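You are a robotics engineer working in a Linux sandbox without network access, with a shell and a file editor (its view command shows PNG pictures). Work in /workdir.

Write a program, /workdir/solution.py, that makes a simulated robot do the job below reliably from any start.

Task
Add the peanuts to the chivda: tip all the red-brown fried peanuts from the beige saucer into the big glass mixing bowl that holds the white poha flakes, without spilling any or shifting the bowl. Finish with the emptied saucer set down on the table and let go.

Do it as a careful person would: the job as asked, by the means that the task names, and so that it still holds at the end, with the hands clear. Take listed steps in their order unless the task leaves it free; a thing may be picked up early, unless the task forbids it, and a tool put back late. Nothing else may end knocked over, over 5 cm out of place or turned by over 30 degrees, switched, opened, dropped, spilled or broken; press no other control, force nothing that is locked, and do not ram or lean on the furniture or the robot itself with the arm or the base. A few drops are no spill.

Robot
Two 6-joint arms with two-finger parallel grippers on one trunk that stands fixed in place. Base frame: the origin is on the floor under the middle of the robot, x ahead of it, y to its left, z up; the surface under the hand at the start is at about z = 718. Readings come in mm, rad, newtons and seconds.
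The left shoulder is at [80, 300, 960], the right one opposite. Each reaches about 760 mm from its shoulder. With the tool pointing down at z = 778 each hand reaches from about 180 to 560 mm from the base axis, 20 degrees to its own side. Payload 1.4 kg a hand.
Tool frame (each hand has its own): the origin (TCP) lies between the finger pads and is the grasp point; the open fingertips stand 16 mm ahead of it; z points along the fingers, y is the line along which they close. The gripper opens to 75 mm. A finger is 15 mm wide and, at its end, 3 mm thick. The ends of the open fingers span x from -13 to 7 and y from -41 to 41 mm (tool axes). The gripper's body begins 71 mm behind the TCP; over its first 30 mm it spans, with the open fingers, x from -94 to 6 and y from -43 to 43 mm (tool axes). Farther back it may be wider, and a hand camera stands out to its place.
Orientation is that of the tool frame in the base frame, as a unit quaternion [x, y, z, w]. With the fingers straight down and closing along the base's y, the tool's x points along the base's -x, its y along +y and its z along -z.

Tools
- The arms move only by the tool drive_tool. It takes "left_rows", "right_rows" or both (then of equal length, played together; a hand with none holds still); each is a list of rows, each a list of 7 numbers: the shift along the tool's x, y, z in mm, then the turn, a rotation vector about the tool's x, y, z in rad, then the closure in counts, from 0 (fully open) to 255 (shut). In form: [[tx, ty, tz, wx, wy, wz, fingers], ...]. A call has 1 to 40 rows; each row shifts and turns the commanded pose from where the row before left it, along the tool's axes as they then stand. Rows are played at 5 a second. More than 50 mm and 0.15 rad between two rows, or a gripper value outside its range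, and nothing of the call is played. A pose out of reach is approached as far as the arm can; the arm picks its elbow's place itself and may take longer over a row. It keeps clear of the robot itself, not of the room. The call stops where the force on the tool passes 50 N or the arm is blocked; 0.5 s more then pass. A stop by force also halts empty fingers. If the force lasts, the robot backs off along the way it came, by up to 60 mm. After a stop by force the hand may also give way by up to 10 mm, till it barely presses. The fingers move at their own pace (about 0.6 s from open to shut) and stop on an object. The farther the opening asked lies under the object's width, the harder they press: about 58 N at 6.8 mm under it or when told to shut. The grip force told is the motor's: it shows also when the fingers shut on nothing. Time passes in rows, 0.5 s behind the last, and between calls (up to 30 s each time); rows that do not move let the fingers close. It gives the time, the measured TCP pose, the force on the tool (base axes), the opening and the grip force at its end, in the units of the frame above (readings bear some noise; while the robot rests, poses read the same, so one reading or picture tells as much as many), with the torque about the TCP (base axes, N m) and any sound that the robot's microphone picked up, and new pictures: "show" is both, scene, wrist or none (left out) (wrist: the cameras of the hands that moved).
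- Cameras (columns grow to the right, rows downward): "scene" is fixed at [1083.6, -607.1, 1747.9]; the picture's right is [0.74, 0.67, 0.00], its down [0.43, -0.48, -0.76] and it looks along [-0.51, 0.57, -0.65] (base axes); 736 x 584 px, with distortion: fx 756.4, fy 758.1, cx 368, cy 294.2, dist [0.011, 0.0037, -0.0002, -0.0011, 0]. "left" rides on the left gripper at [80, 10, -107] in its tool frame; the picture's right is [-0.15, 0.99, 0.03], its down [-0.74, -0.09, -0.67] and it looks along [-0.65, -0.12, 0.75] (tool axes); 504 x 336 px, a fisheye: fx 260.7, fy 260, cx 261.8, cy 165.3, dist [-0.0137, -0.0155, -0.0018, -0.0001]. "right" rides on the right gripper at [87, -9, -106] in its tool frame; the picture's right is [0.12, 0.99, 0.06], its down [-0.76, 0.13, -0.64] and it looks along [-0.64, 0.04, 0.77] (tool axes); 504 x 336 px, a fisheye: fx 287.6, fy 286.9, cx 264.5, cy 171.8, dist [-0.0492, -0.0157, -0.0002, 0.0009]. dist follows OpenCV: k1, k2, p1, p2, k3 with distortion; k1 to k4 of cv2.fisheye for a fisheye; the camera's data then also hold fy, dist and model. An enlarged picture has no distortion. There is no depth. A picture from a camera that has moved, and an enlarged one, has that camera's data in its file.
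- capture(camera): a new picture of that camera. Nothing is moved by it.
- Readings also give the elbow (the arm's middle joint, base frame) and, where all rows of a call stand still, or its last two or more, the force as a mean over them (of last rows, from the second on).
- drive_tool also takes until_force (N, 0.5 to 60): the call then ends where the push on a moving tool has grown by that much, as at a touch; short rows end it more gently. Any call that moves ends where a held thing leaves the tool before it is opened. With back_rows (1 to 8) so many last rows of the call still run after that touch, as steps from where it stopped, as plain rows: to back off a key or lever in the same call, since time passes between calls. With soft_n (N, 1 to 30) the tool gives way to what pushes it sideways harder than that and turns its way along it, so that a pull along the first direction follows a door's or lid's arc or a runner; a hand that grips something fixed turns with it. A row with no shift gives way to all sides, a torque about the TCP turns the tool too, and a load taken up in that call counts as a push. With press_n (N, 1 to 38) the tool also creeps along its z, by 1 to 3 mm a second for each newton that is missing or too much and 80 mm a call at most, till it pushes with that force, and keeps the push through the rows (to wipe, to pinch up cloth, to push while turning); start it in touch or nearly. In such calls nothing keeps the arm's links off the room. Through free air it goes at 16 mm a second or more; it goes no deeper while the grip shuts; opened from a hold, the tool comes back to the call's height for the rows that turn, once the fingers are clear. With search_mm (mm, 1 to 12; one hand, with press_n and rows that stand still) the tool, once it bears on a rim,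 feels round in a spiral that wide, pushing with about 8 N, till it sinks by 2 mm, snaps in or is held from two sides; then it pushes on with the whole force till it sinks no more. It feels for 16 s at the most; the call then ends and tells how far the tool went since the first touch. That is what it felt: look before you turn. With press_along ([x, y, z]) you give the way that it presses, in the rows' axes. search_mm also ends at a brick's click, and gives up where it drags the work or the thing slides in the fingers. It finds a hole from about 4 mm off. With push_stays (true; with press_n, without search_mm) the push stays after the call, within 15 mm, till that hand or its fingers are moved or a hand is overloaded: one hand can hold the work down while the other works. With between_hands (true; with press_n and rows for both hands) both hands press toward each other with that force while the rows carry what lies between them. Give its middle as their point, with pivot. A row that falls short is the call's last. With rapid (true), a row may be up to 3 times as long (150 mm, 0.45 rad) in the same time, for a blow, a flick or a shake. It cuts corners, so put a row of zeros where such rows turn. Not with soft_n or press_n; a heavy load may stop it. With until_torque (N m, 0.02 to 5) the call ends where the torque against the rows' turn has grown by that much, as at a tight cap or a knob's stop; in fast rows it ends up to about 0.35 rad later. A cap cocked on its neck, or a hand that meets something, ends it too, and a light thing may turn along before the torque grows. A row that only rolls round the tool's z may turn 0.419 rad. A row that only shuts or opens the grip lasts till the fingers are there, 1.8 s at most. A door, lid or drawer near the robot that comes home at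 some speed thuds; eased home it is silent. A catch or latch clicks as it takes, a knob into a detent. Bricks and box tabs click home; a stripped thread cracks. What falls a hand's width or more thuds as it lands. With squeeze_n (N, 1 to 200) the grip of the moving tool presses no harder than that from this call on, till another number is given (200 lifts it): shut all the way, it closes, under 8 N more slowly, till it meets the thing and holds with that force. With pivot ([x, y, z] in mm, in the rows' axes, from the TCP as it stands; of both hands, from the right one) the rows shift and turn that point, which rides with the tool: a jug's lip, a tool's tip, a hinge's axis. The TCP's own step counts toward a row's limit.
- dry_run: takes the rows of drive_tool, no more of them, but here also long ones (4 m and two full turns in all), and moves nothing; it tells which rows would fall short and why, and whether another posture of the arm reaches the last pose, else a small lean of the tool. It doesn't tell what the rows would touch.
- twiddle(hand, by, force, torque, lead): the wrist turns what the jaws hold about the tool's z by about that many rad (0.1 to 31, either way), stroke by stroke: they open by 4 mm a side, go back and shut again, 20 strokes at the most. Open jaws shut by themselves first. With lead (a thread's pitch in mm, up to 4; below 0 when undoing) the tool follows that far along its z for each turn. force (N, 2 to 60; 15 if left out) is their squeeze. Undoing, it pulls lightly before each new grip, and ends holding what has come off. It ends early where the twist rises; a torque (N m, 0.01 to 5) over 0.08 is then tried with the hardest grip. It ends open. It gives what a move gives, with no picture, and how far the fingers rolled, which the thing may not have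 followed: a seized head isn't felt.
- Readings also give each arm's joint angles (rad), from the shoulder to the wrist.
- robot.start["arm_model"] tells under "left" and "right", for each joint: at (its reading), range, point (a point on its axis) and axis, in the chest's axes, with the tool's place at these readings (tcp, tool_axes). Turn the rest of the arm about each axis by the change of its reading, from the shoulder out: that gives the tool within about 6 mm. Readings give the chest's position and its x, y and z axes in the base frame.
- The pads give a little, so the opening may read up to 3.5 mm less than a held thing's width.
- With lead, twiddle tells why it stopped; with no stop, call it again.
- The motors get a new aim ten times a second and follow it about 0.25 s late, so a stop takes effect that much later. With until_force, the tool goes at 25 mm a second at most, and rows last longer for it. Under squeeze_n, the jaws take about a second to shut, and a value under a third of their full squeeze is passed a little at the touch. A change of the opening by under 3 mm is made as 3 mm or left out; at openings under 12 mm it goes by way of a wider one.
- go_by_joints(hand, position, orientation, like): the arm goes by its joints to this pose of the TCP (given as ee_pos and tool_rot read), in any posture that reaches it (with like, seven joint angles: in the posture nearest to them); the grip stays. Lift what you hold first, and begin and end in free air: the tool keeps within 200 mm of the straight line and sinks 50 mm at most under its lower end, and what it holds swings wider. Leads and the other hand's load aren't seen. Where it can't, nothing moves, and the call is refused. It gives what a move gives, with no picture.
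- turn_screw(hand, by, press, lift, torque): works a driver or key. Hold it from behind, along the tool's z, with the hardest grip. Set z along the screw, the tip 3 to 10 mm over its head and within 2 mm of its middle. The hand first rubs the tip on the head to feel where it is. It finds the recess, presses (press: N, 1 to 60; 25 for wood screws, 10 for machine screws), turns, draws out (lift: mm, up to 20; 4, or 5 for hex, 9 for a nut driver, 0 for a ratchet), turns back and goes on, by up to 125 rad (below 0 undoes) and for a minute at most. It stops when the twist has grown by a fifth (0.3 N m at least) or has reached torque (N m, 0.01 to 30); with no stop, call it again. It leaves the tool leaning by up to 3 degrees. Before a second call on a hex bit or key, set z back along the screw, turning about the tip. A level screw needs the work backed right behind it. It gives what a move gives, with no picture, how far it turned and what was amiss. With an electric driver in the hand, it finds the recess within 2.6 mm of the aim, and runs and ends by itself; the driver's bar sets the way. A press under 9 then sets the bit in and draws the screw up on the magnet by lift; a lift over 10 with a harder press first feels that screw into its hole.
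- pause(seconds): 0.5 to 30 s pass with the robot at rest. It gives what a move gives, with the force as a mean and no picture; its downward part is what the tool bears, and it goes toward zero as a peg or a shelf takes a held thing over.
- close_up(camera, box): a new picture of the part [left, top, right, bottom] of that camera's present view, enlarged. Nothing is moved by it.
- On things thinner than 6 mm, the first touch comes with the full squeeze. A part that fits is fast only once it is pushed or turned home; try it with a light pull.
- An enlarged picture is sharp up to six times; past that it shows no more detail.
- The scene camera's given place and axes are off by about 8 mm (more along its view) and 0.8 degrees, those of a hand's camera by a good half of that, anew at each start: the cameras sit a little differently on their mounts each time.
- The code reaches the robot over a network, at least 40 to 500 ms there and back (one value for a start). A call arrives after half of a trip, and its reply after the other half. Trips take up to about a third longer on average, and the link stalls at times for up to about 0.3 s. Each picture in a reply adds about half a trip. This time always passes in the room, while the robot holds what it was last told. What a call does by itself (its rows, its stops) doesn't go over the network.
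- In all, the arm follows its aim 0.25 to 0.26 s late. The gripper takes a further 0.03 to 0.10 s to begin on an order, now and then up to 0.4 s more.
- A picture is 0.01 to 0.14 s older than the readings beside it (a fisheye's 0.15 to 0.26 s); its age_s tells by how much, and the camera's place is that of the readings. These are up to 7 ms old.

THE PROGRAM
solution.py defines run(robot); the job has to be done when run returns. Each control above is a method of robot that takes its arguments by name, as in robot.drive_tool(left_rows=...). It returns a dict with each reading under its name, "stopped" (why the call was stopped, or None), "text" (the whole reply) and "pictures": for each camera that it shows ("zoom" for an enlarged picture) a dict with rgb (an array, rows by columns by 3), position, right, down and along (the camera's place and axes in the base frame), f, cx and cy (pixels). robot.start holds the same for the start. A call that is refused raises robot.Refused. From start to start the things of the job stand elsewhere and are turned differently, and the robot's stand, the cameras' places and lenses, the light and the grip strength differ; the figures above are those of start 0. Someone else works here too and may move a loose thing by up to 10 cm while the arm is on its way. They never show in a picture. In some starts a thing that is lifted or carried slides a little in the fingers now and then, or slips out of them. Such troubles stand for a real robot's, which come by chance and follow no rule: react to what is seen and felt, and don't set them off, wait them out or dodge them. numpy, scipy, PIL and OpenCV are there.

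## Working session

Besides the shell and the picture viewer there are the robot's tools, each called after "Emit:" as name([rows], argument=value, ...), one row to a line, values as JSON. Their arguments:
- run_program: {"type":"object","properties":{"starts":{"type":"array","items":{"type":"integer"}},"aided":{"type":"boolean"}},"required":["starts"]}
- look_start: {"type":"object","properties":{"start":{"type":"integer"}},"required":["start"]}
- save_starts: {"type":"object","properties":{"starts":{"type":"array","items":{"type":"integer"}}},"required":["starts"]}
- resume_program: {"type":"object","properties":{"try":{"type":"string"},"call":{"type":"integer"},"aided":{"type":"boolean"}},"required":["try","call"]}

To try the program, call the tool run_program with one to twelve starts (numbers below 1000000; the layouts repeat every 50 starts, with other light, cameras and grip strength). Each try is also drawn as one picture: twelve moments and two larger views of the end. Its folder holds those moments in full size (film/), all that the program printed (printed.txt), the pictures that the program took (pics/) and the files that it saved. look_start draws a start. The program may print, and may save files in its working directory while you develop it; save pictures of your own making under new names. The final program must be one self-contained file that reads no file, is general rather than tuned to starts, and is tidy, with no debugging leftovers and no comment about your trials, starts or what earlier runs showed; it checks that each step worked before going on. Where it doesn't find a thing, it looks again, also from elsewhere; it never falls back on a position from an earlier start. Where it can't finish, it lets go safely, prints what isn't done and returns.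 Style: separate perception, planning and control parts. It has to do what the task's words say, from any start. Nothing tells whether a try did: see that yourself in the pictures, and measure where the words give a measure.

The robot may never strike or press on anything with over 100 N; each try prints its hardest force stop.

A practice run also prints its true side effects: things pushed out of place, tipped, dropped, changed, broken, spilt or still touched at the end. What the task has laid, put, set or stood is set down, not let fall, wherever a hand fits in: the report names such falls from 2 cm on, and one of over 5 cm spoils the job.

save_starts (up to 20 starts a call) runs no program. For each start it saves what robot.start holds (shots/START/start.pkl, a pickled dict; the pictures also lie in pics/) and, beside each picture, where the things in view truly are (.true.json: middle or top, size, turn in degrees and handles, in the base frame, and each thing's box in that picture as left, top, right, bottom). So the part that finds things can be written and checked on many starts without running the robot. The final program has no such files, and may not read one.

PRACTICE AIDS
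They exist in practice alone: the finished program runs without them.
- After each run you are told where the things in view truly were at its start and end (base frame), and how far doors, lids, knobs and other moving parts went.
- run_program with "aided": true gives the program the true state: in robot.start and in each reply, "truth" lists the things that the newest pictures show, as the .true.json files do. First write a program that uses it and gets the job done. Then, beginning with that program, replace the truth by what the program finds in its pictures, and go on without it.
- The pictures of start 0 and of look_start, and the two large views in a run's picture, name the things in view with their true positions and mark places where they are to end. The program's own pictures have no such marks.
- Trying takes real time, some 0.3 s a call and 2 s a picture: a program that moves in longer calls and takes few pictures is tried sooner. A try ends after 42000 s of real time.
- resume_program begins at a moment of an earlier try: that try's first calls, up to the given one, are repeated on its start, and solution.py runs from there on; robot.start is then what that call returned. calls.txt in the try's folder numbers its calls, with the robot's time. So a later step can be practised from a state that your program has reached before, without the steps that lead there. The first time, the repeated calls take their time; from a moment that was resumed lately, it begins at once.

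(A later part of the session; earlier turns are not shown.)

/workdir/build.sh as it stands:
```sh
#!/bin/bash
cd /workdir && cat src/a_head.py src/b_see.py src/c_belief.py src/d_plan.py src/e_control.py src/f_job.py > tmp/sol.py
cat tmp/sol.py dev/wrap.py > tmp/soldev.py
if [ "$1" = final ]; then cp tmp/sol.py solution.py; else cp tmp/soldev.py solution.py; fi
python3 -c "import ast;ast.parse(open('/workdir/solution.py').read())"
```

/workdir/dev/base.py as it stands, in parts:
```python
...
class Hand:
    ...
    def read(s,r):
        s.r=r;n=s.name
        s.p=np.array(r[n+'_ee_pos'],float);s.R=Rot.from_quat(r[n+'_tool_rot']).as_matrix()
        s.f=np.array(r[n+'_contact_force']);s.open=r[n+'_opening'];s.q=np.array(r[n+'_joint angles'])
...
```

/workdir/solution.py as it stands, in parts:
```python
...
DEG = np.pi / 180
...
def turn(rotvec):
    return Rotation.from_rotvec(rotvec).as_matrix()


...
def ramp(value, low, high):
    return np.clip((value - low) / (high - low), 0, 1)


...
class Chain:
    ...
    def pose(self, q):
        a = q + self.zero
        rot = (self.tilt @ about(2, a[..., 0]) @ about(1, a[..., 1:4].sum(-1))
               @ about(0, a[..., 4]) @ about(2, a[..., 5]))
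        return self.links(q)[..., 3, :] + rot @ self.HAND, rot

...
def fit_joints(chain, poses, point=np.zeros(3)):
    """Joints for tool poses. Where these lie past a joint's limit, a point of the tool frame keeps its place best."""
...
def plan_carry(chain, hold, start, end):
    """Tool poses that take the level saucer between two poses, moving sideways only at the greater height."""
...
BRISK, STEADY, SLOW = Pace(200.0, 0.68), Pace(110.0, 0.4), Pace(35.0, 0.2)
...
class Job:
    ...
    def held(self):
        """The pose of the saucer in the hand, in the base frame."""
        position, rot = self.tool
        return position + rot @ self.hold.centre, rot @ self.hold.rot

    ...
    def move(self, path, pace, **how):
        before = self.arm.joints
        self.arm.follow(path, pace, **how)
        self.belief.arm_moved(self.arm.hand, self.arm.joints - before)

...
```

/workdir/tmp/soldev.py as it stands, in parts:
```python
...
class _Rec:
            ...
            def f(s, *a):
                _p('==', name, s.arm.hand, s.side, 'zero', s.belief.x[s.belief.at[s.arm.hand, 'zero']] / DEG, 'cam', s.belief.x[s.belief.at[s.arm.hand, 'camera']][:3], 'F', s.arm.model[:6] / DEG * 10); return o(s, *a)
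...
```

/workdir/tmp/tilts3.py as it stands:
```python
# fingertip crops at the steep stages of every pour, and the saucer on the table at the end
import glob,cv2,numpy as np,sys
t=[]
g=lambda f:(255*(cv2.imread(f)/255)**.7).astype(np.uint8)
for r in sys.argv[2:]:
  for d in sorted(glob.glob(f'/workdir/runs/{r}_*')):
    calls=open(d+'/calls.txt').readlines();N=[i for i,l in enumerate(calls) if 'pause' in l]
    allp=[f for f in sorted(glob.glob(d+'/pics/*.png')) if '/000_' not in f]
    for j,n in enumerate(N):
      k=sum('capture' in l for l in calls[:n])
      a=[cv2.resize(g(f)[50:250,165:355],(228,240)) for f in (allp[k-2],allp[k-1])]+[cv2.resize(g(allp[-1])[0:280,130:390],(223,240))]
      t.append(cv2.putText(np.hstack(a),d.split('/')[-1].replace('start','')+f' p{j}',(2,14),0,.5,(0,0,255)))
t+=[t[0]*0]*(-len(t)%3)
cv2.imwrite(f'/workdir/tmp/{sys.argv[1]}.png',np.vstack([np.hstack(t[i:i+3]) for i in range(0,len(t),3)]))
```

Emit:
run_program(starts=[384,385,386,387,388,389,390,391,392,393,394,395])

```text
start 384: the program ran to its end; ended at 151 s after 75 calls; force stops 0; side effects: none; picture: runs/109_start384/film.png
truly, at the start (base frame, mm): saucer of fried peanuts middle [43.0, -690.0, 856.0], turned 86.0 degrees; glass mixing bowl middle [189.0, -988.0, 913.0], turned -122.0 degrees
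truly, at the end (base frame, mm): saucer of fried peanuts middle [44.0, -689.0, 856.0], turned 81.0 degrees; glass mixing bowl middle [189.0, -988.0, 913.0], turned -122.0 degrees
Done: the saucer was tipped out over the bowl and stands empty on the table.

start 385: the program ran to its end; ended at 179 s after 73 calls; force stops 0; side effects: none; picture: runs/109_start385/film.png
truly, at the start (base frame, mm): saucer of fried peanuts middle [408.0, -58.0, 709.0], turned -144.0 degrees; glass mixing bowl middle [728.0, 13.0, 757.0], turned -65.0 degrees; spoon middle [548.0, -374.0, 704.0], turned -1.0 degrees; steel snack bowl middle [561.0, 422.0, 715.0], turned -68.0 degrees; saucer of chana dal middle [613.0, 287.0, 706.0], turned -91.0 degrees; flowered plate middle [642.0, -227.0, 707.0], turned -66.0 degrees; teaspoon middle [596.0, -436.0, 703.0], turned -16.0 degrees; kitchen scale tare button middle [596.0, 546.0, 713.0], slid to -0.0 (shut 0.0, open 2.0); napkin middle [577.0, -571.0, 697.0], its own corners [[491.0, -471.0, 696.0], [490.0, -477.0, 697.0], [497.0, -475.0, 698.0], [500.0, -473.0, 700.0]], 26% lying open; steel snack bowl middle [752.0, 415.0, 715.0], turned -123.0 degrees; salt cup middle [742.0, -469.0, 706.0], turned -74.0 degrees; artificial spider plant middle [791.0, -180.0, 788.0], turned -94.0 degrees; sugar cup middle [781.0, -383.0, 708.0], turned -108.0 degrees; kitchen scale middle [676.0, 595.0, 704.0], turned -91.0 degrees; turmeric cup middle [710.0, -559.0, 706.0], turned -41.0 degrees; chilli cup middle [805.0, -304.0, 706.0], turned -83.0 degrees
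truly, at the end (base frame, mm): saucer of fried peanuts middle [403.0, -55.0, 709.0], turned -146.0 degrees; glass mixing bowl middle [728.0, 13.0, 757.0], turned -65.0 degrees
truly, parts that move: kitchen scale tare button slides from 0 (shut) to 2 (open) mm: -0 at the start, -0 to -0 on the way, -0 at the end
Done: the saucer was tipped out over the bowl and stands empty on the table.

start 386: the program ran to its end; ended at 137 s after 67 calls; force stops 0; side effects: none; picture: runs/109_start386/film.png
truly, at the start (base frame, mm): saucer of fried peanuts middle [402.0, -68.0, 816.0], turned -71.0 degrees; glass mixing bowl middle [787.0, 59.0, 872.0], turned -46.0 degrees; saucer of chana dal middle [651.0, 370.0, 813.0], turned -110.0 degrees; steel snack bowl middle [590.0, 511.0, 824.0], turned -129.0 degrees; teaspoon middle [667.0, -470.0, 809.0], turned -14.0 degrees; flowered plate middle [733.0, -238.0, 814.0], turned -60.0 degrees; spoon middle [715.0, -409.0, 811.0], turned 7.0 degrees; kitchen scale tare button middle [548.0, 652.0, 821.0], slid to -0.0 (shut 0.0, open 2.0); steel snack bowl middle [761.0, 479.0, 824.0], turned -69.0 degrees
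truly, at the end (base frame, mm): saucer of fried peanuts middle [398.0, -68.0, 816.0], turned -78.0 degrees; glass mixing bowl middle [787.0, 59.0, 872.0], turned -46.0 degrees; saucer of chana dal middle [651.0, 370.0, 813.0], turned -110.0 degrees; steel snack bowl middle [590.0, 511.0, 824.0], turned -129.0 degrees
truly, parts that move: kitchen scale tare button slides from 0 (shut) to 2 (open) mm: -0 at the start, -0 to -0 on the way, -0 at the end
Done: the saucer was tipped out over the bowl and stands empty on the table.

start 387: the program ran to its end; ended at 143 s after 73 calls; force stops 0; side effects: none; picture: runs/109_start387/film.png
truly, at the start (base frame, mm): saucer of fried peanuts middle [405.0, -47.0, 736.0], turned 157.0 degrees; glass mixing bowl middle [715.0, 158.0, 786.0], turned -110.0 degrees; spoon middle [616.0, -249.0, 730.0], turned 15.0 degrees; teaspoon middle [637.0, -304.0, 729.0], turned -2.0 degrees; napkin middle [647.0, -442.0, 724.0], its own corners [[548.0, -349.0, 723.0], [548.0, -355.0, 724.0], [555.0, -353.0, 725.0], [558.0, -350.0, 726.0]], 26% lying open; saucer of chana dal middle [659.0, 473.0, 733.0], turned -70.0 degrees; steel snack bowl middle [540.0, 585.0, 742.0], turned -99.0 degrees; round wooden board middle [713.0, 177.0, 734.0], turned -88.0 degrees; flowered plate middle [677.0, -83.0, 734.0], turned -60.0 degrees; openwork place mat middle [733.0, 180.0, 723.0], turned -88.0 degrees; salt cup middle [803.0, -292.0, 733.0], turned -46.0 degrees; kitchen scale tare button middle [528.0, 695.0, 740.0], slid to -0.0 (shut 0.0, open 2.0); artificial fir tree middle [823.0, 331.0, 799.0], turned -88.0 degrees; steel snack bowl middle [685.0, 606.0, 742.0], turned -88.0 degrees; chilli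 cup middle [794.0, -167.0, 733.0], turned -96.0 degrees
truly, at the end (base frame, mm): saucer of fried peanuts middle [400.0, -40.0, 736.0], turned 157.0 degrees; glass mixing bowl middle [715.0, 158.0, 786.0], turned -110.0 degrees
truly, parts that move: kitchen scale tare button slides from 0 (shut) to 2 (open) mm: -0 at the start, -0 to -0 on the way, -0 at the end
Done: the saucer was tipped out over the bowl and stands empty on the table.

start 388: the program ran to its end; ended at 224 s after 127 calls; force stops 0; side effects: spilled 11 ml or g; spilled 11 ml, and the words allow no drop; something was spilt; picture: runs/109_start388/film.png
truly, at the start (base frame, mm): saucer of fried peanuts middle [380.0, -249.0, 783.0], turned -72.0 degrees; glass mixing bowl middle [702.0, 71.0, 835.0], turned -3.0 degrees; spoon middle [576.0, -320.0, 778.0], turned -19.0 degrees; saucer of chana dal middle [604.0, 357.0, 780.0], turned -57.0 degrees; teaspoon middle [569.0, -401.0, 776.0], turned -3.0 degrees; steel snack bowl middle [559.0, 516.0, 790.0], turned -70.0 degrees; flowered plate middle [650.0, -189.0, 781.0], turned -64.0 degrees; napkin middle [593.0, -551.0, 771.0], its own corners [[499.0, -449.0, 770.0], [499.0, -455.0, 771.0], [506.0, -454.0, 772.0], [510.0, -451.0, 773.0]], 26% lying open; kitchen scale tare button middle [547.0, 625.0, 787.0], slid to -0.0 (shut 0.0, open 2.0); steel snack bowl middle [715.0, 495.0, 790.0], turned -86.0 degrees; round wooden board middle [706.0, 73.0, 782.0], turned -92.0 degrees; salt cup middle [779.0, -400.0, 780.0], turned -143.0 degrees; openwork place mat middle [727.0, 75.0, 770.0], turned -92.0 degrees; artificial spider plant middle [804.0, -133.0, 864.0], turned -92.0 degrees; chilli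 cup middle [817.0, -265.0, 780.0], turned -63.0 degrees; artificial fir tree middle [829.0, 222.0, 852.0], turned -92.0 degrees
truly, at the end (base frame, mm): saucer of fried peanuts middle [455.0, -131.0, 783.0], turned -81.0 degrees; glass mixing bowl middle [702.0, 71.0, 835.0], turned -3.0 degrees; saucer of chana dal middle [604.0, 357.0, 780.0], turned -57.0 degrees; steel snack bowl middle [559.0, 516.0, 790.0], turned -70.0 degrees
truly, parts that move: kitchen scale tare button slides from 0 (shut) to 2 (open) mm: -0 at the start, -0 to -0 on the way, -0 at the end
Setback: the left arm was stopped: stopped in row 18 (left hand): the held thing left the tool; the commanded pose is now the measured one
Done: the saucer was tipped out over the bowl and stands empty on the table.
The saucer slipped out of the fingers on the way; peanuts may have been spilt.

start 389: the program ran to its end; ended at 149 s after 78 calls; force stops 0; side effects: none; picture: runs/109_start389/film.png
truly, at the start (base frame, mm): saucer of fried peanuts middle [429.0, -82.0, 820.0], turned -20.0 degrees; glass mixing bowl middle [733.0, -6.0, 876.0], turned -11.0 degrees; saucer of chana dal middle [595.0, 320.0, 816.0], turned -94.0 degrees; steel snack bowl middle [543.0, 492.0, 827.0], turned -53.0 degrees; flowered plate middle [665.0, -266.0, 817.0], turned -63.0 degrees; spoon middle [621.0, -429.0, 813.0], turned -1.0 degrees; teaspoon middle [577.0, -531.0, 811.0], turned 1.0 degrees; steel snack bowl middle [679.0, 495.0, 827.0], turned -141.0 degrees; kitchen scale tare button middle [565.0, 613.0, 825.0], slid to -0.0 (shut 0.0, open 2.0); salt cup middle [782.0, -465.0, 817.0], turned -69.0 degrees; napkin middle [609.0, -665.0, 806.0], its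 own corners [[504.0, -555.0, 805.0], [503.0, -562.0, 806.0], [511.0, -560.0, 807.0], [515.0, -557.0, 809.0]], 26% lying open; artificial spider plant middle [833.0, -203.0, 910.0], turned -91.0 degrees; round wooden board middle [722.0, 24.0, 818.0], turned -91.0 degrees
truly, at the end (base frame, mm): saucer of fried peanuts middle [433.0, -81.0, 820.0], turned -22.0 degrees; glass mixing bowl middle [733.0, -6.0, 876.0], turned -11.0 degrees; saucer of chana dal middle [595.0, 320.0, 816.0], turned -94.0 degrees; steel snack bowl middle [543.0, 492.0, 827.0], turned -53.0 degrees; teaspoon middle [577.0, -531.0, 811.0], turned 1.0 degrees; spoon middle [621.0, -429.0, 813.0], turned -1.0 degrees; flowered plate middle [665.0, -266.0, 817.0], turned -63.0 degrees
truly, parts that move: kitchen scale tare button slides from 0 (shut) to 2 (open) mm: -0 at the start, -0 to -0 on the way, -0 at the end
Done: the saucer was tipped out over the bowl and stands empty on the table.

start 390: the program ran to its end; ended at 133 s after 68 calls; force stops 0; side effects: none; picture: runs/109_start390/film.png
truly, at the start (base frame, mm): saucer of fried peanuts middle [388.0, -46.0, 755.0], turned -40.0 degrees; glass mixing bowl middle [676.0, 143.0, 806.0], turned 10.0 degrees; spoon middle [568.0, -265.0, 750.0], turned 13.0 degrees; saucer of chana dal middle [568.0, 436.0, 752.0], turned -71.0 degrees; teaspoon middle [625.0, -319.0, 748.0], turned 26.0 degrees; napkin middle [613.0, -456.0, 743.0], its own corners [[515.0, -363.0, 742.0], [515.0, -369.0, 743.0], [522.0, -367.0, 744.0], [525.0, -364.0, 745.0]], 26% lying open; round wooden board middle [681.0, 160.0, 754.0], turned -88.0 degrees; flowered plate middle [644.0, -99.0, 753.0], turned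 -60.0 degrees; steel snack bowl middle [512.0, 604.0, 762.0], turned -105.0 degrees; openwork place mat middle [701.0, 163.0, 742.0], turned -88.0 degrees; steel snack bowl middle [659.0, 565.0, 762.0], turned -64.0 degrees; salt cup middle [768.0, -235.0, 752.0], turned -139.0 degrees; artificial fir tree middle [791.0, 313.0, 821.0], turned -88.0 degrees; turmeric cup middle [764.0, -436.0, 752.0], turned -147.0 degrees; kitchen scale tare button middle [507.0, 709.0, 759.0], slid to -0.0 (shut 0.0, open 2.0)
truly, at the end (base frame, mm): saucer of fried peanuts middle [386.0, -49.0, 755.0], turned -42.0 degrees; glass mixing bowl middle [676.0, 143.0, 806.0], turned 10.0 degrees; saucer of chana dal middle [568.0, 436.0, 752.0], turned -71.0 degrees; spoon middle [568.0, -265.0, 750.0], turned 13.0 degrees
truly, parts that move: kitchen scale tare button slides from 0 (shut) to 2 (open) mm: -0 at the start, -0 to -0 on the way, -0 at the end
Done: the saucer was tipped out over the bowl and stands empty on the table.

start 391: the program ran to its end; ended at 224 s after 104 calls; force stops 0; side effects: spilled 8 ml or g; spilled 8 ml, and the words allow no drop; something was spilt; picture: runs/109_start391/film.png
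truly, at the start (base frame, mm): saucer of fried peanuts middle [447.0, 45.0, 737.0], turned 13.0 degrees; glass mixing bowl middle [709.0, 195.0, 787.0], turned -2.0 degrees; saucer of chana dal middle [499.0, 480.0, 734.0], turned -46.0 degrees; napkin middle [649.0, -401.0, 725.0], its own corners [[545.0, -315.0, 724.0], [545.0, -321.0, 725.0], [552.0, -318.0, 726.0], [555.0, -315.0, 728.0]], 26% lying open; teaspoon middle [652.0, -275.0, 730.0], turned 0.0 degrees; round wooden board middle [678.0, 217.0, 735.0], turned -85.0 degrees; openwork place mat middle [698.0, 221.0, 724.0], turned -85.0 degrees; steel snack bowl middle [501.0, 620.0, 743.0], turned -66.0 degrees; spoon middle [680.0, -176.0, 732.0], turned 17.0 degrees; flowered plate middle [657.0, -44.0, 735.0], turned -57.0 degrees; salt cup middle [766.0, -228.0, 734.0], turned -106.0 degrees; artificial fir tree middle [778.0, 376.0, 805.0], turned -85.0 degrees; turmeric cup middle [792.0, -356.0, 734.0], turned -134.0 degrees; steel snack bowl middle [639.0, 627.0, 743.0], turned -83.0 degrees
truly, at the end (base frame, mm): saucer of fried peanuts middle [403.0, 73.0, 737.0], turned 24.0 degrees; glass mixing bowl middle [709.0, 195.0, 787.0], turned -2.0 degrees; saucer of chana dal middle [499.0, 480.0, 734.0], turned -46.0 degrees
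Setback: the left arm was stopped: stopped in row 12 (left hand): the held thing left the tool; the commanded pose is now the measured one
Done: the saucer was tipped out over the bowl and stands empty on the table.
The saucer slipped out of the fingers on the way; peanuts may have been spilt.

start 392: the program ran to its end; ended at 180 s after 95 calls; force stops 0; side effects: none; picture: runs/109_start392/film.png
truly, at the start (base frame, mm): saucer of fried peanuts middle [441.0, -260.0, 840.0], turned 21.0 degrees; glass mixing bowl middle [734.0, 25.0, 896.0], turned 69.0 degrees; saucer of chana dal middle [565.0, 361.0, 836.0], turned -126.0 degrees; steel snack bowl middle [462.0, 506.0, 847.0], turned -110.0 degrees; flowered plate middle [702.0, -236.0, 837.0], turned -56.0 degrees; spoon middle [679.0, -412.0, 834.0], turned 23.0 degrees; kitchen scale tare button middle [483.0, 636.0, 845.0], slid to -0.0 (shut 0.0, open 2.0); steel snack bowl middle [624.0, 573.0, 847.0], turned -98.0 degrees; teaspoon middle [702.0, -504.0, 832.0], turned 0.0 degrees; round wooden board middle [718.0, 60.0, 838.0], turned -84.0 degrees; openwork place mat middle [741.0, 65.0, 825.0], turned -84.0 degrees; artificial fir tree middle [829.0, 243.0, 911.0], turned -84.0 degrees; kitchen scale middle [564.0, 709.0, 834.0], turned -81.0 degrees
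truly, at the end (base frame, mm): saucer of fried peanuts middle [440.0, -251.0, 840.0], turned 19.0 degrees; glass mixing bowl middle [734.0, 25.0, 896.0], turned 69.0 degrees
truly, parts that move: kitchen scale tare button slides from 0 (shut) to 2 (open) mm: -0 at the start, -0 to -0 on the way, -0 at the end
Done: the saucer was tipped out over the bowl and stands empty on the table.

start 393: the program ran to its end; ended at 232 s after 138 calls; force stops 0; side effects: spilled 3 ml, and the words allow no drop; something was spilt; picture: runs/109_start393/film.png
truly, at the start (base frame, mm): saucer of fried peanuts middle [334.0, -208.0, 804.0], turned -117.0 degrees; glass mixing bowl middle [714.0, 28.0, 858.0], turned -86.0 degrees; saucer of chana dal middle [568.0, 360.0, 801.0], turned -76.0 degrees; spoon middle [592.0, -393.0, 798.0], turned 0.0 degrees; teaspoon middle [578.0, -446.0, 797.0], turned -14.0 degrees; steel snack bowl middle [548.0, 511.0, 811.0], turned -65.0 degrees; flowered plate middle [652.0, -223.0, 802.0], turned -64.0 degrees; salt cup middle [729.0, -433.0, 801.0], turned -38.0 degrees; napkin middle [596.0, -608.0, 791.0], its own corners [[495.0, -501.0, 790.0], [495.0, -508.0, 791.0], [503.0, -506.0, 792.0], [506.0, -503.0, 794.0]], 26% lying open; steel snack bowl middle [696.0, 533.0, 811.0], turned -68.0 degrees; kitchen scale tare button middle [555.0, 668.0, 809.0], slid to -0.0 (shut 0.0, open 2.0); round wooden board middle [709.0, 55.0, 802.0], turned -92.0 degrees; artificial spider plant middle [815.0, -163.0, 888.0], turned -92.0 degrees; openwork place mat middle [731.0, 57.0, 790.0], turned -92.0 degrees
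truly, at the end (base frame, mm): saucer of fried peanuts middle [525.0, -116.0, 804.0], turned -101.0 degrees; glass mixing bowl middle [714.0, 28.0, 858.0], turned -86.0 degrees; teaspoon middle [578.0, -446.0, 797.0], turned -14.0 degrees; spoon middle [592.0, -393.0, 798.0], turned 0.0 degrees; napkin middle [596.0, -608.0, 791.0], its own corners [[495.0, -501.0, 790.0], [495.0, -508.0, 791.0], [503.0, -506.0, 792.0], [506.0, -503.0, 794.0]], 26% lying open
truly, parts that move: kitchen scale tare button slides from 0 (shut) to 2 (open) mm: -0 at the start, -0 to -0 on the way, -0 at the end
Setback: the left arm was stopped: stopped in row 21 (left hand): the held thing left the tool; the commanded pose is now the measured one
Done: the saucer was tipped out over the bowl and stands empty on the table.
The saucer slipped out of the fingers on the way; peanuts may have been spilt.

start 394: the program ran to its end; ended at 169 s after 80 calls; force stops 0; side effects: none; picture: runs/109_start394/film.png
truly, at the start (base frame, mm): saucer of fried peanuts middle [412.0, -135.0, 823.0], turned -86.0 degrees; glass mixing bowl middle [684.0, 114.0, 879.0], turned 19.0 degrees; spoon middle [544.0, -309.0, 818.0], turned -46.0 degrees; teaspoon middle [567.0, -416.0, 815.0], turned -17.0 degrees; saucer of chana dal middle [603.0, 448.0, 820.0], turned -112.0 degrees; flowered plate middle [640.0, -171.0, 821.0], turned -61.0 degrees; steel snack bowl middle [482.0, 600.0, 830.0], turned -136.0 degrees; napkin middle [605.0, -567.0, 810.0], its own corners [[496.0, -464.0, 809.0], [496.0, -470.0, 810.0], [503.0, -468.0, 811.0], [507.0, -465.0, 813.0]], 26% lying open; round wooden board middle [682.0, 117.0, 822.0], turned -89.0 degrees; openwork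 place mat middle [705.0, 120.0, 809.0], turned -89.0 degrees; salt cup middle [757.0, -334.0, 820.0], turned -80.0 degrees; artificial fir tree middle [805.0, 287.0, 895.0], turned -89.0 degrees; steel snack bowl middle [659.0, 611.0, 830.0], turned -104.0 degrees; turmeric cup middle [796.0, -437.0, 820.0], turned -62.0 degrees; artificial spider plant middle [803.0, -100.0, 909.0], turned -89.0 degrees; kitchen scale tare button middle [477.0, 737.0, 828.0], slid to -0.0 (shut 0.0, open 2.0)
truly, at the end (base frame, mm): saucer of fried peanuts middle [408.0, -124.0, 823.0], turned -92.0 degrees; glass mixing bowl middle [684.0, 114.0, 879.0], turned 19.0 degrees; spoon middle [544.0, -309.0, 818.0], turned -46.0 degrees; teaspoon middle [567.0, -416.0, 815.0], turned -17.0 degrees; saucer of chana dal middle [603.0, 448.0, 820.0], turned -112.0 degrees; steel snack bowl middle [482.0, 600.0, 830.0], turned -136.0 degrees; napkin middle [605.0, -567.0, 810.0], its own corners [[496.0, -464.0, 809.0], [496.0, -470.0, 810.0], [503.0, -468.0, 811.0], [507.0, -465.0, 813.0]], 26% lying open
truly, parts that move: kitchen scale tare button slides from 0 (shut) to 2 (open) mm: -0 at the start, -0 to -0 on the way, -0 at the end
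Done: the saucer was tipped out over the bowl and stands empty on the table.

start 395: the program ran to its end; ended at 149 s after 65 calls; force stops 0; side effects: none; picture: runs/109_start395/film.png
truly, at the start (base frame, mm): saucer of fried peanuts middle [359.0, -54.0, 831.0], turned -57.0 degrees; glass mixing bowl middle [773.0, 107.0, 887.0], turned 35.0 degrees; spoon middle [580.0, -369.0, 824.0], turned 3.0 degrees; saucer of chana dal middle [642.0, 422.0, 827.0], turned -67.0 degrees; teaspoon middle [624.0, -446.0, 823.0], turned -7.0 degrees; flowered plate middle [673.0, -190.0, 828.0], turned -66.0 degrees; steel snack bowl middle [604.0, 570.0, 838.0], turned -75.0 degrees; napkin middle [597.0, -591.0, 817.0], its own corners [[496.0, -475.0, 816.0], [495.0, -481.0, 817.0], [503.0, -480.0, 818.0], [507.0, -477.0, 820.0]], 26% lying open; round wooden board middle [745.0, 101.0, 829.0], turned -94.0 degrees; salt cup middle [787.0, -413.0, 827.0], turned -101.0 degrees; chilli cup middle [808.0, -276.0, 827.0], turned -72.0 degrees; openwork place mat middle [768.0, 102.0, 816.0], turned -94.0 degrees; turmeric cup middle [772.0, -520.0, 827.0], turned -68.0 degrees
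truly, at the end (base frame, mm): saucer of fried peanuts middle [357.0, -52.0, 831.0], turned -55.0 degrees; glass mixing bowl middle [773.0, 107.0, 887.0], turned 35.0 degrees; spoon middle [580.0, -369.0, 824.0], turned 3.0 degrees; teaspoon middle [624.0, -446.0, 823.0], turned -7.0 degrees; steel snack bowl middle [604.0, 570.0, 838.0], turned -75.0 degrees; napkin middle [597.0, -591.0, 817.0], its own corners [[496.0, -475.0, 816.0], [495.0, -481.0, 817.0], [503.0, -480.0, 818.0], [507.0, -477.0, 820.0]], 26% lying open
Done: the saucer was tipped out over the bowl and stands empty on the table.
```

```bash
cd /workdir && ls; ls tmp/*.md notes* 2>/dev/null; for d in runs/*; do n=$(grep -c "left the tool\|has left the fingers" $d/printed.txt 2>/dev/null); if [ "$n" != 0 ] && [ -n "$n" ]; then echo "$(basename $d) $(grep -o 'stopped in row [0-9]*' $d/printed.txt | awk '{print $4}' | tr '\n' ',') $(grep -h '^FIRST_TOUCH\|^SQUEEZE\|^LIFT =' $d/solution.py | cut -d'#' -f1 | tr -s ' \n' ' ')"; fi; done; ls runs | cut -d_ -f1 | uniq -c | awk '{printf "%s:%s ",$2,$1}'
```

```text
build.sh
dev
pics
runs
shots
solution.py
src
src_066
src_070
src_081
src_088
src_095
src_100
src_105
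src_106
src_109
start0
tmp
020_start13 14,9,11, LIFT = 20.0 FIRST_TOUCH, SQUEEZE = 6.0, 30.0 
020_start18 16, LIFT = 20.0 FIRST_TOUCH, SQUEEZE = 6.0, 30.0 
034_start0 14, LIFT = 20.0 FIRST_TOUCH, SQUEEZE = 6.0, 30.0 
034_start15 15, LIFT = 20.0 FIRST_TOUCH, SQUEEZE = 6.0, 30.0 
041_start2 6, LIFT = 20.0 FIRST_TOUCH, SQUEEZE = 6.0, 30.0 
042_start101 8,12,5, LIFT = 20.0 FIRST_TOUCH, SQUEEZE = 6.0, 30.0 
043_start101 8, LIFT = 20.0 FIRST_TOUCH, SQUEEZE = 6.0, 30.0 
044_start101 10, LIFT = 20.0 FIRST_TOUCH, FEELING, SQUEEZE = 6.0, 30.0, 200.0 
044_start23 8, LIFT = 20.0 FIRST_TOUCH, FEELING, SQUEEZE = 6.0, 30.0, 200.0 
050_start31 5, LIFT = 20.0 FIRST_TOUCH, FEELING, SQUEEZE = 6.0, 30.0, 200.0 
066_start237 21, LIFT = 20.0 FIRST_TOUCH, FEELING, SQUEEZE = 6.0, 30.0, 200.0 
070_start101 10, LIFT = 20.0 FIRST_TOUCH, SQUEEZE = 6.0, 32.0 
070_start237 23, LIFT = 20.0 FIRST_TOUCH, SQUEEZE = 6.0, 32.0 
070_start302 14, LIFT = 20.0 FIRST_TOUCH, SQUEEZE = 6.0, 32.0 
071_start314 13, LIFT = 20.0 FIRST_TOUCH, SQUEEZE = 6.0, 32.0 
072_start314 13, 
074_start314 5, LIFT = 20.0 FIRST_TOUCH, SQUEEZE = 6.0, 32.0 
088_start330 18, LIFT = 20.0 FIRST_TOUCH, SQUEEZE = 6.0, 32.0 
088_start337 18,13, LIFT = 20.0 FIRST_TOUCH, SQUEEZE = 6.0, 32.0 
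089_start330 15, LIFT = 20.0 FIRST_TOUCH, SQUEEZE = 6.0, 32.0 
090_start330 15, 
091_start330 15, 
095_start237 19, LIFT = 20.0 FIRST_TOUCH, SQUEEZE = 6.0, 32.0 
096_start237 18, 
097_start237 18, 
100_start348 11, LIFT = 20.0 FIRST_TOUCH, SQUEEZE = 6.0, 32.0 
106_start372 7, LIFT = 20.0 FIRST_TOUCH, SQUEEZE = 6.0, 32.0 
106_start382 9, LIFT = 20.0 FIRST_TOUCH, SQUEEZE = 6.0, 32.0 
108_start379 9,9, LIFT = 20.0 FIRST_TOUCH, SQUEEZE = 6.0, 32.0 
109_start388 18, LIFT = 20.0 FIRST_TOUCH, SQUEEZE = 6.0, 32.0 
109_start391 12, LIFT = 20.0 FIRST_TOUCH, SQUEEZE = 6.0, 32.0 
109_start393 21, LIFT = 20.0 FIRST_TOUCH, SQUEEZE = 6.0, 32.0 
004:2 005:1 006:2 007:4 008:1 009:1 010:2 011:4 012:1 013:1 014:1 015:1 016:1 017:1 018:4 019:4 020:12 021:1 022:1 023:1 024:1 025:1 026:1 027:1 028:1 029:6 030:1 031:1 032:1 033:1 034:6 035:6 036:1 037:1 038:1 039:6 040:1 041:6 042:6 043:3 044:8 045:1 046:1 047:1 048:1 049:1 050:8 051:6 052:1 053:1 054:1 055:1 056:4 057:3 058:8 059:1 060:1 061:1 062:1 063:4 064:1 065:1 066:12 067:1 068:1 069:1 070:12 071:5 072:1 073:1 074:3 075:1 076:1 077:1 078:1 079:1 080:2 081:2 082:12 083:1 084:1 085:1 086:1 087:1 088:12 089:5 090:1 091:1 092:1 093:1 094:1 095:8 096:1 097:1 098:12 099:3 100:8 101:2 102:1 103:12 104:1 105:4 106:12 107:4 108:3 109:12 
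```

```bash
cd /workdir && python3 tmp/tilts3.py m2 109; python3 - <<'E'
import cv2,numpy as np,glob
g=lambda f:(255*(cv2.imread(f)/255)**.7).astype(np.uint8)
rows=[]
for s in (388,391,393):
    d=f'runs/109_start{s}'
    P=[f for f in sorted(glob.glob(d+'/pics/*.png')) if '/000_' not in f]
    k=[i for i,f in enumerate(P) if 'scene' in f and i>8][0]
    rows.append(np.hstack([cv2.putText(cv2.resize(g(f),(480,330)),f'{s} {f[-13:]}',(2,14),0,.5,(0,0,255)) for f in (P[k-2],P[k-1],P[k],P[k+1])]))
cv2.imwrite('tmp/m3.png',np.vstack(rows))
E
```

```text
(no output)
```

View /workdir/tmp/m3.png

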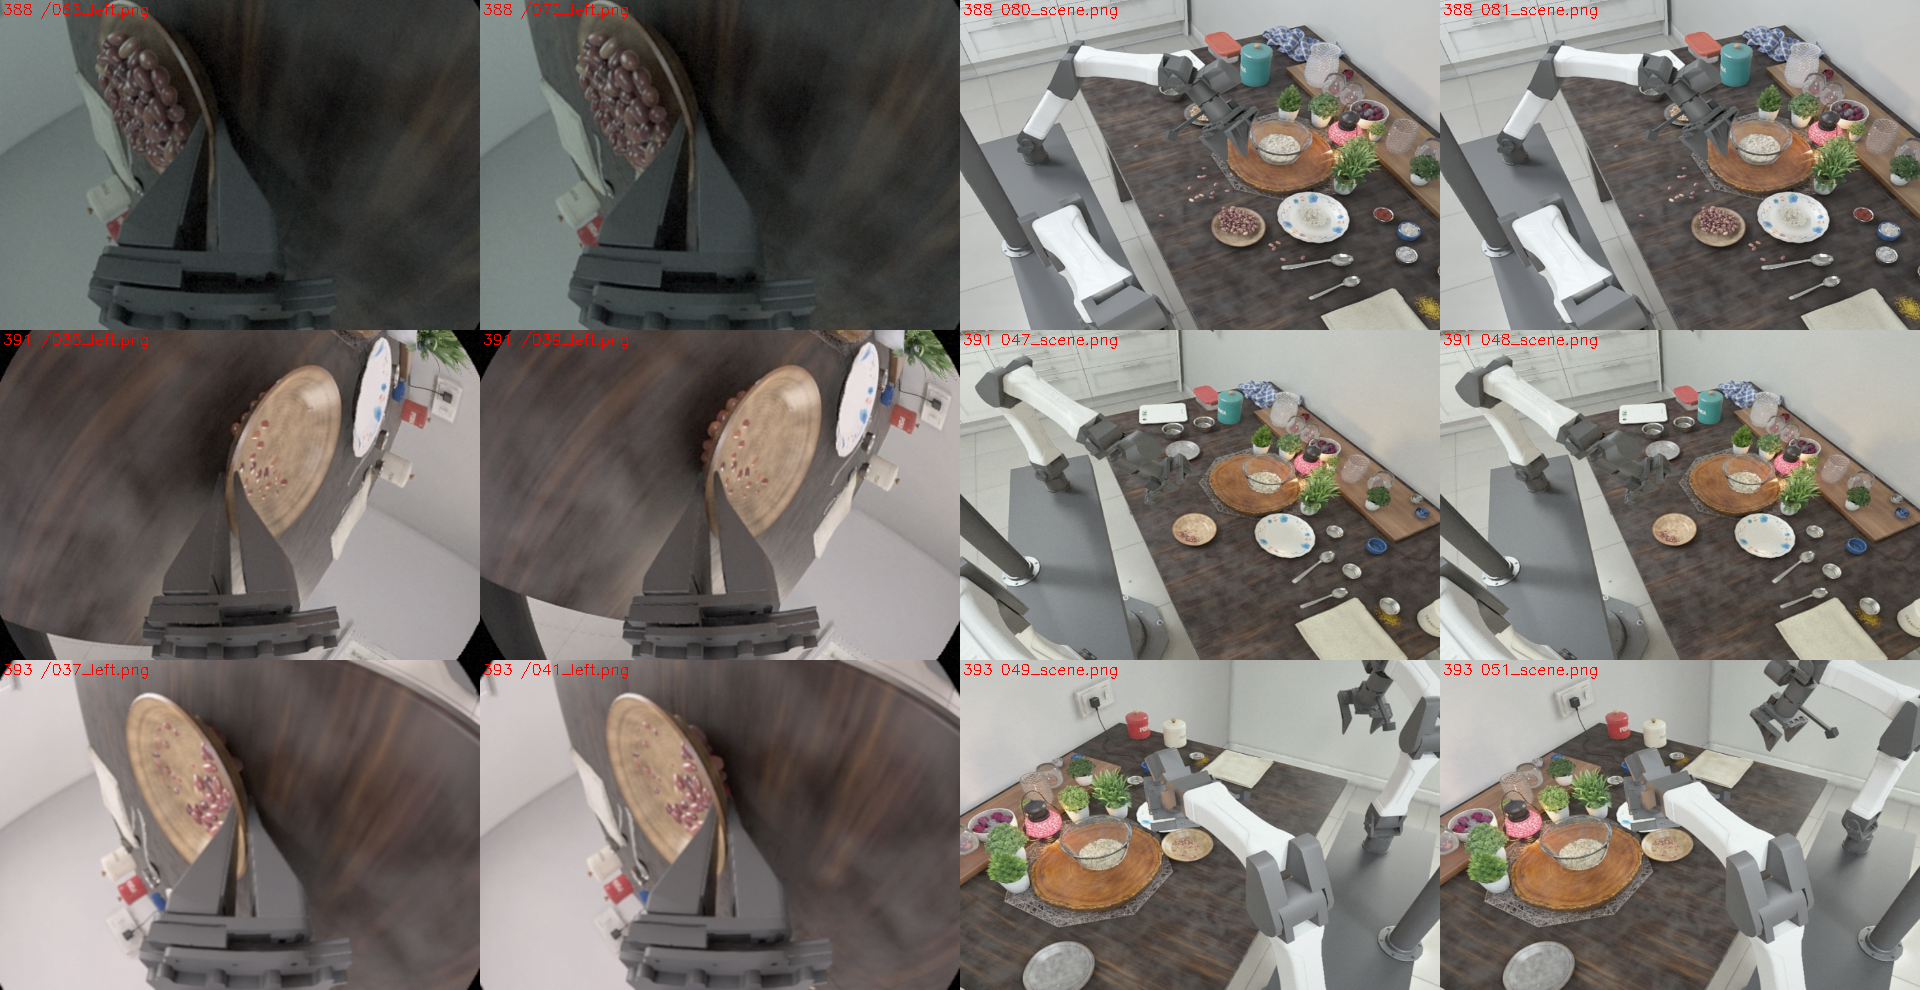

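```bash
cd /workdir && for r in 072_start314 090_start330 091_start330 096_start237 097_start237 092* 093* 094*; do for d in runs/$r; do echo "=== $d"; wc -l < $d/solution.py; tail -14 $d/solution.py | cut -c1-200; echo "--"; cut -c1-330 $d/printed.txt | head -14; done; done
```

```text
=== runs/072_start314
4
def run(robot):
    r=robot.drive_tool(left_rows=[[0]*6+[255]],squeeze_n=200,show='wrist');print(r['left_opening'],r['left_gripper_force'])
    r=robot.drive_tool(show='wrist',**{'left_rows': [[1.0447734362405172, 3.5563191260071276, 1.686038829875878, -0.0003903907975380574, 0.003206771348320772, -0.003724674976229692, 255.0], [-0.179372
    robot.pause(seconds=1)
--
3.9 52.2
0.0 40.1 stopped in row 13 (left hand): the held thing left the tool; the commanded pose is now the measured one []
=== runs/090_start330
6
def run(robot):
    r=robot.drive_tool(right_rows=[[0]*6+[255]],squeeze_n=200,show='wrist');print(r['right_opening'],r['right_gripper_force'])
    for kw in [{'right_rows': [[1.767221978172082, 0.4490252600245825, -0.3136242856748342, 0.0016246008929437033, 0.0037388228739895072, 0.002972077500610044, 255.0], [-0.1200210026284113, 1.83143269
        r=robot.drive_tool(show='wrist',**kw);print(r['right_opening'],r['right_gripper_force'],r['stopped'],[(t['tilt'],t['centre']) for t in r['truth'] if 'peanuts' in t['name']])
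        if r['stopped']: break
    robot.pause(seconds=1)
--
4.6 54.1
0.0 42.0 stopped in row 15 (right hand): the held thing left the tool; the commanded pose is now the measured one [(0, [367.0, -144.0, 729.0])]
=== runs/091_start330
6
def run(robot):
    r=robot.drive_tool(right_rows=[[0]*6+[255]],squeeze_n=200,show='wrist');print(r['right_opening'],r['right_gripper_force'])
    for kw in [{'right_rows': [[1.767221978172082, 0.4490252600245825, -0.3136242856748342, 0.0016246008929437033, 0.0037388228739895072, 0.002972077500610044, 255.0], [-0.1200210026284113, 1.83143269
        r=robot.drive_tool(show='wrist',**kw);print(r['right_opening'],r['right_gripper_force'],r['stopped'],[(t['tilt'],t['centre']) for t in r['truth'] if 'peanuts' in t['name']])
        if r['stopped']: break
    robot.pause(seconds=1)
--
4.6 54.1
0.0 41.9 stopped in row 15 (right hand): the held thing left the tool; the commanded pose is now the measured one [(0, [372.0, -145.0, 729.0])]
=== runs/096_start237
6
def run(robot):
    r=robot.drive_tool(left_rows=[[0]*6+[255]],squeeze_n=200,show='wrist');print(r['left_opening'],r['left_gripper_force'])
    for kw in [{'left_rows': [[-2.71187979772698, -0.6847595174798196, -0.41224337710129055, -0.0029301086301826507, -0.00928895970646973, 0.000515814075237983, 255.0], [-0.3052027041222003, -1.960653
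        r=robot.drive_tool(show='wrist',**kw);print(r['left_opening'],r['left_gripper_force'],r['stopped'],[(t['tilt'],t['centre']) for t in r['truth'] if 'peanuts' in t['name']])
        if r['stopped']: break
    robot.pause(seconds=1)
--
5.1 52.9
0.0 40.8 stopped in row 18 (left hand): the held thing left the tool; the commanded pose is now the measured one [(0, [471.0, 36.0, 736.0])]
=== runs/097_start237
6
def run(robot):
    r=robot.drive_tool(left_rows=[[0]*6+[255]],squeeze_n=200,show='wrist');print(r['left_opening'],r['left_gripper_force'])
    for kw in [{'left_rows': [[-2.71187979772698, -0.6847595174798196, -0.41224337710129055, -0.0029301086301826507, -0.00928895970646973, 0.000515814075237983, 255.0], [-0.3052027041222003, -1.960653
        r=robot.drive_tool(show='wrist',**kw);print(r['left_opening'],r['left_gripper_force'],r['stopped'],[(t['tilt'],t['centre']) for t in r['truth'] if 'peanuts' in t['name']])
        if r['stopped']: break
    robot.pause(seconds=1)
--
5.1 52.6
0.0 40.9 stopped in row 18 (left hand): the held thing left the tool; the commanded pose is now the measured one [(0, [471.0, 37.0, 736.0])]
=== runs/092_start337
8
import numpy as np
from scipy.spatial.transform import Rotation as R
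def run(robot):
    c=255*(1-7.0/75)
    r=robot.drive_tool(left_rows=[[0,0.0,0,0,0,0,c]]*2,show='wrist');p0=np.array(r['left_ee_pos']);M=R.from_quat(r['left_tool_rot']).as_matrix()
    for i in range(6):
        print(i*3,((np.array(r['left_ee_pos'])-p0)@M).round(1),(np.array(r['left_contact_force'])@M).round(1),r['left_opening'],[(t['tilt'],t['centre'],t['yaw']) for t in r['truth'] if 'peanuts' in t[
        if i<5: r=robot.drive_tool(left_rows=[[0,0,1,0,0,0,c]]*3,show='wrist')
--
0 [0. 0. 0.] [ 0.1  0.3 -2.4] 6.9 [(0, [405.0, -48.0, 736.0], 155.0)]
3 [-0.5 -0.2  1.7] [ 0.3  0.  -4.2] 6.9 [(0, [405.0, -48.0, 736.0], 155.0)]
6 [-1.5 -2.4  4.6] [-0.1  0.  -5.3] 6.9 [(0, [406.0, -52.0, 736.0], 153.0)]
9 [-1.3 -4.1  6.5] [ 0.8 -0.5 -4.8] 6.9 [(0, [406.0, -55.0, 736.0], 153.0)]
12 [-2.3 -7.2  9.8] [ 0.2 -0.6 -5.1] 7.0 [(0, [407.0, -58.0, 736.0], 151.0)]
15 [-2.8 -9.3 12.2] [-0.1 -1.6 -5.2] 6.9 [(0, [408.0, -61.0, 736.0], 150.0)]
=== runs/093_start337
8
import numpy as np
from scipy.spatial.transform import Rotation as R
def run(robot):
    c=255*(1-10.0/75)
    r=robot.drive_tool(left_rows=[[0,0.0,0,0,0,0,c]]*2,show='wrist');p0=np.array(r['left_ee_pos']);M=R.from_quat(r['left_tool_rot']).as_matrix()
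    for i in range(6):
        print(i*3,((np.array(r['left_ee_pos'])-p0)@M).round(1),(np.array(r['left_contact_force'])@M).round(1),r['left_opening'],[(t['tilt'],t['centre'],t['yaw']) for t in r['truth'] if 'peanuts' in t[
        if i<5: r=robot.drive_tool(left_rows=[[0,0,1,0,0,0,c]]*3,show='wrist')
--
0 [0. 0. 0.] [ 0.1  0.3 -2.4] 10.4 [(0, [405.0, -48.0, 736.0], 155.0)]
3 [0.2 1.7 2.3] [-0.1  0.2 -3.9] 10.4 [(0, [405.0, -48.0, 736.0], 155.0)]
6 [1.1 1.5 4.5] [ 0.4 -0.  -3.5] 10.4 [(0, [405.0, -48.0, 736.0], 155.0)]
9 [1.  1.1 7.1] [ 0.8 -0.3 -3.6] 10.4 [(0, [405.0, -48.0, 736.0], 155.0)]
12 [ 0.2 -0.1 10.6] [ 0.1 -0.  -3.3] 10.5 [(0, [404.0, -47.0, 736.0], 156.0)]
15 [-0.3 -2.1 13.9] [ 0.3 -1.  -3.1] 10.5 [(0, [404.0, -47.0, 736.0], 156.0)]
=== runs/094_start330
8
import numpy as np
from scipy.spatial.transform import Rotation as R
def run(robot):
    c=255*(1-10.0/75)
    r=robot.drive_tool(right_rows=[[0,0.0,0,0,0,0,c]]*2,show='wrist');p0=np.array(r['right_ee_pos']);M=R.from_quat(r['right_tool_rot']).as_matrix()
    for i in range(6):
        print(i*3,((np.array(r['right_ee_pos'])-p0)@M).round(1),(np.array(r['right_contact_force'])@M).round(1),r['right_opening'],[(t['tilt'],t['centre'],t['yaw']) for t in r['truth'] if 'peanuts' in
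        if i<5: r=robot.drive_tool(right_rows=[[0,0,1,0,0,0,c]]*3,show='wrist')
--
0 [0. 0. 0.] [-0.6  0.6 -1.5] 10.1 [(0, [373.0, -142.0, 729.0], 179.0)]
3 [-1.1  0.7  1.4] [-0.5  0.4 -2.9] 10.1 [(0, [373.0, -142.0, 729.0], 179.0)]
6 [-0.3  0.2  4.3] [-0.3  0.6 -1.8] 10.1 [(0, [373.0, -141.0, 729.0], 179.0)]
9 [-0.  -0.1  7.4] [ 0.   0.5 -2.3] 10.1 [(0, [374.0, -141.0, 729.0], 179.0)]
12 [-0.1  0.1  8. ] [-0.1  1.  -3.1] 9.9 [(0, [374.0, -141.0, 729.0], 179.0)]
15 [-0.2  0.2  8.4] [ 3.3  3.6 -8.2] 10.1 [(0, [374.0, -141.0, 729.0], 179.0)]
```

```bash
cd /workdir && python3 - <<'E'
import re,numpy as np
from scipy.spatial.transform import Rotation as R
np.set_printoptions(suppress=True,precision=1)
out={}
for r in ('072_start314','090_start330','091_start330','096_start237','097_start237'):
    s=open(f'runs/{r}/solution.py').read()
    rows=[]
    class Rb:
        def drive_tool(s,**k):
            rows.extend(k.get('left_rows') or k.get('right_rows'))
            import collections
            d=collections.defaultdict(lambda:0);d['truth']=[];return d
        def pause(s,**k):pass
    g={'print':lambda *a:0};exec(s,g);g['run'](Rb())
    M=R.identity();L=[]
    for w in rows: M=M*R.from_rotvec(w[3:6]);L.append(M)
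    out[r]=L;print(r,len(rows),[np.degrees(L[i].as_rotvec()) for i in (5,10,15,len(L)-1)])
E
ls -t tmp/*.py | head -40 | tr '\n' ' '
```

```text
tmp/soldev.py tmp/sol.py tmp/replay_hold.py tmp/tilts3.py tmp/det6.py tmp/e5.py tmp/det5.py tmp/det4.py tmp/det3.py tmp/mkset2.py tmp/s2.py tmp/e4.py tmp/where.py tmp/zoomtip.py tmp/tilts2.py tmp/e3.py tmp/det.py tmp/det2.py tmp/dp2.py tmp/e2.py tmp/mkset.py tmp/e1.py tmp/tl.py tmp/tri2.py tmp/tri.py tmp/tilts.py tmp/tips.py tmp/ends.py tmp/deep.py tmp/cmp2.py tmp/brd.py tmp/scn.py tmp/cmp.py tmp/sol_old.py tmp/rp2.py tmp/pc2.py tmp/rp.py tmp/pc.py tmp/g3.py tmp/k7.py Traceback (most recent call last):
  File "<stdin>", line 14, in <module>
  File "<string>", line 3, in run
AttributeError: 'int' object has no attribute 'split'
```

```bash
cd /workdir && python3 - <<'E'
import re,numpy as np
from scipy.spatial.transform import Rotation as R
np.set_printoptions(suppress=True,precision=1)
for r in ('090_start330','091_start330','096_start237','097_start237'):
    s=open(f'runs/{r}/solution.py').read()
    rows=[]
    class Rb:
        def drive_tool(s,**k):
            rows.extend(k.get('left_rows') or k.get('right_rows'))
            import collections
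            d=collections.defaultdict(lambda:0);d['truth']=[];return d
        def pause(s,**k):pass
    g={'print':lambda *a:0};exec(s,g);g['run'](Rb())
    M=R.identity();L=[]
    for w in rows: M=M*R.from_rotvec(w[3:6]);L.append(M)
    print(r,len(rows),*[np.degrees(L[i].as_rotvec()) for i in (5,10,15,len(L)-1)])
E
cat tmp/tl.py
```

```text
090_start330 41 [ 0.  -0.1 -0.2] [ 0.6 -1.3  0.7] [ 0.3 -7.4  6. ] [ -1.1 -31.3  29.3]
091_start330 41 [ 0.  -0.1 -0.2] [ 0.6 -1.3  0.7] [ 0.3 -7.4  6. ] [ -1.1 -31.3  29.3]
096_start237 36 [-0.1 -0.5 -0. ] [ 0.6 -2.5 -1.8] [  0.1 -10.3 -10.1] [  0.6 -34.2 -33.7]
097_start237 36 [-0.1 -0.5 -0. ] [ 0.6 -2.5 -1.8] [  0.1 -10.3 -10.1] [  0.6 -34.2 -33.7]
import glob,cv2,numpy as np,sys,json
rows=[]
for s in ('098_start346','098_start352','095_start326'):
    d='/workdir/runs/'+s;calls=open(d+'/calls.txt').readlines();n=max(i for i,l in enumerate(calls) if 'pause' in l)
    p=[f for f in sorted(glob.glob(d+'/pics/*.png')) if '/000_' not in f];k=sum('capture' in l for l in calls[:n])
    g=lambda f:(255*(cv2.imread(f)/255)**.8).astype(np.uint8)
    rows.append(np.hstack([g(f)[0:280,70:400] for f in [p[k-12],p[k-11],p[k-8],p[k-6],p[k-5]]]))
cv2.imwrite('/workdir/tmp/m0.png',np.vstack(rows))
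```

```bash
cd /workdir && ./build.sh && cat >> solution.py <<'E'

CRADLE = 22 * DEG
def _carry(s, pose):
    p, R = plan_carry(s.chain, s.hold, s.held, pose)
    if not s.emptied and pose[0][2] > s.held[0][2] + 30:
        t = np.linspace(0, 1, len(p))
        lean = CRADLE * np.sin(np.pi / 2 * ramp(t, 0, 0.1))
        R = R @ turn(-lean[:, None] * s.hold.rot[:, 1])
    s.move(fit_joints(s.chain, (p, R), s.hold.centre), STEADY)
Job.carry = _carry
E
```

```text
(no output)
```

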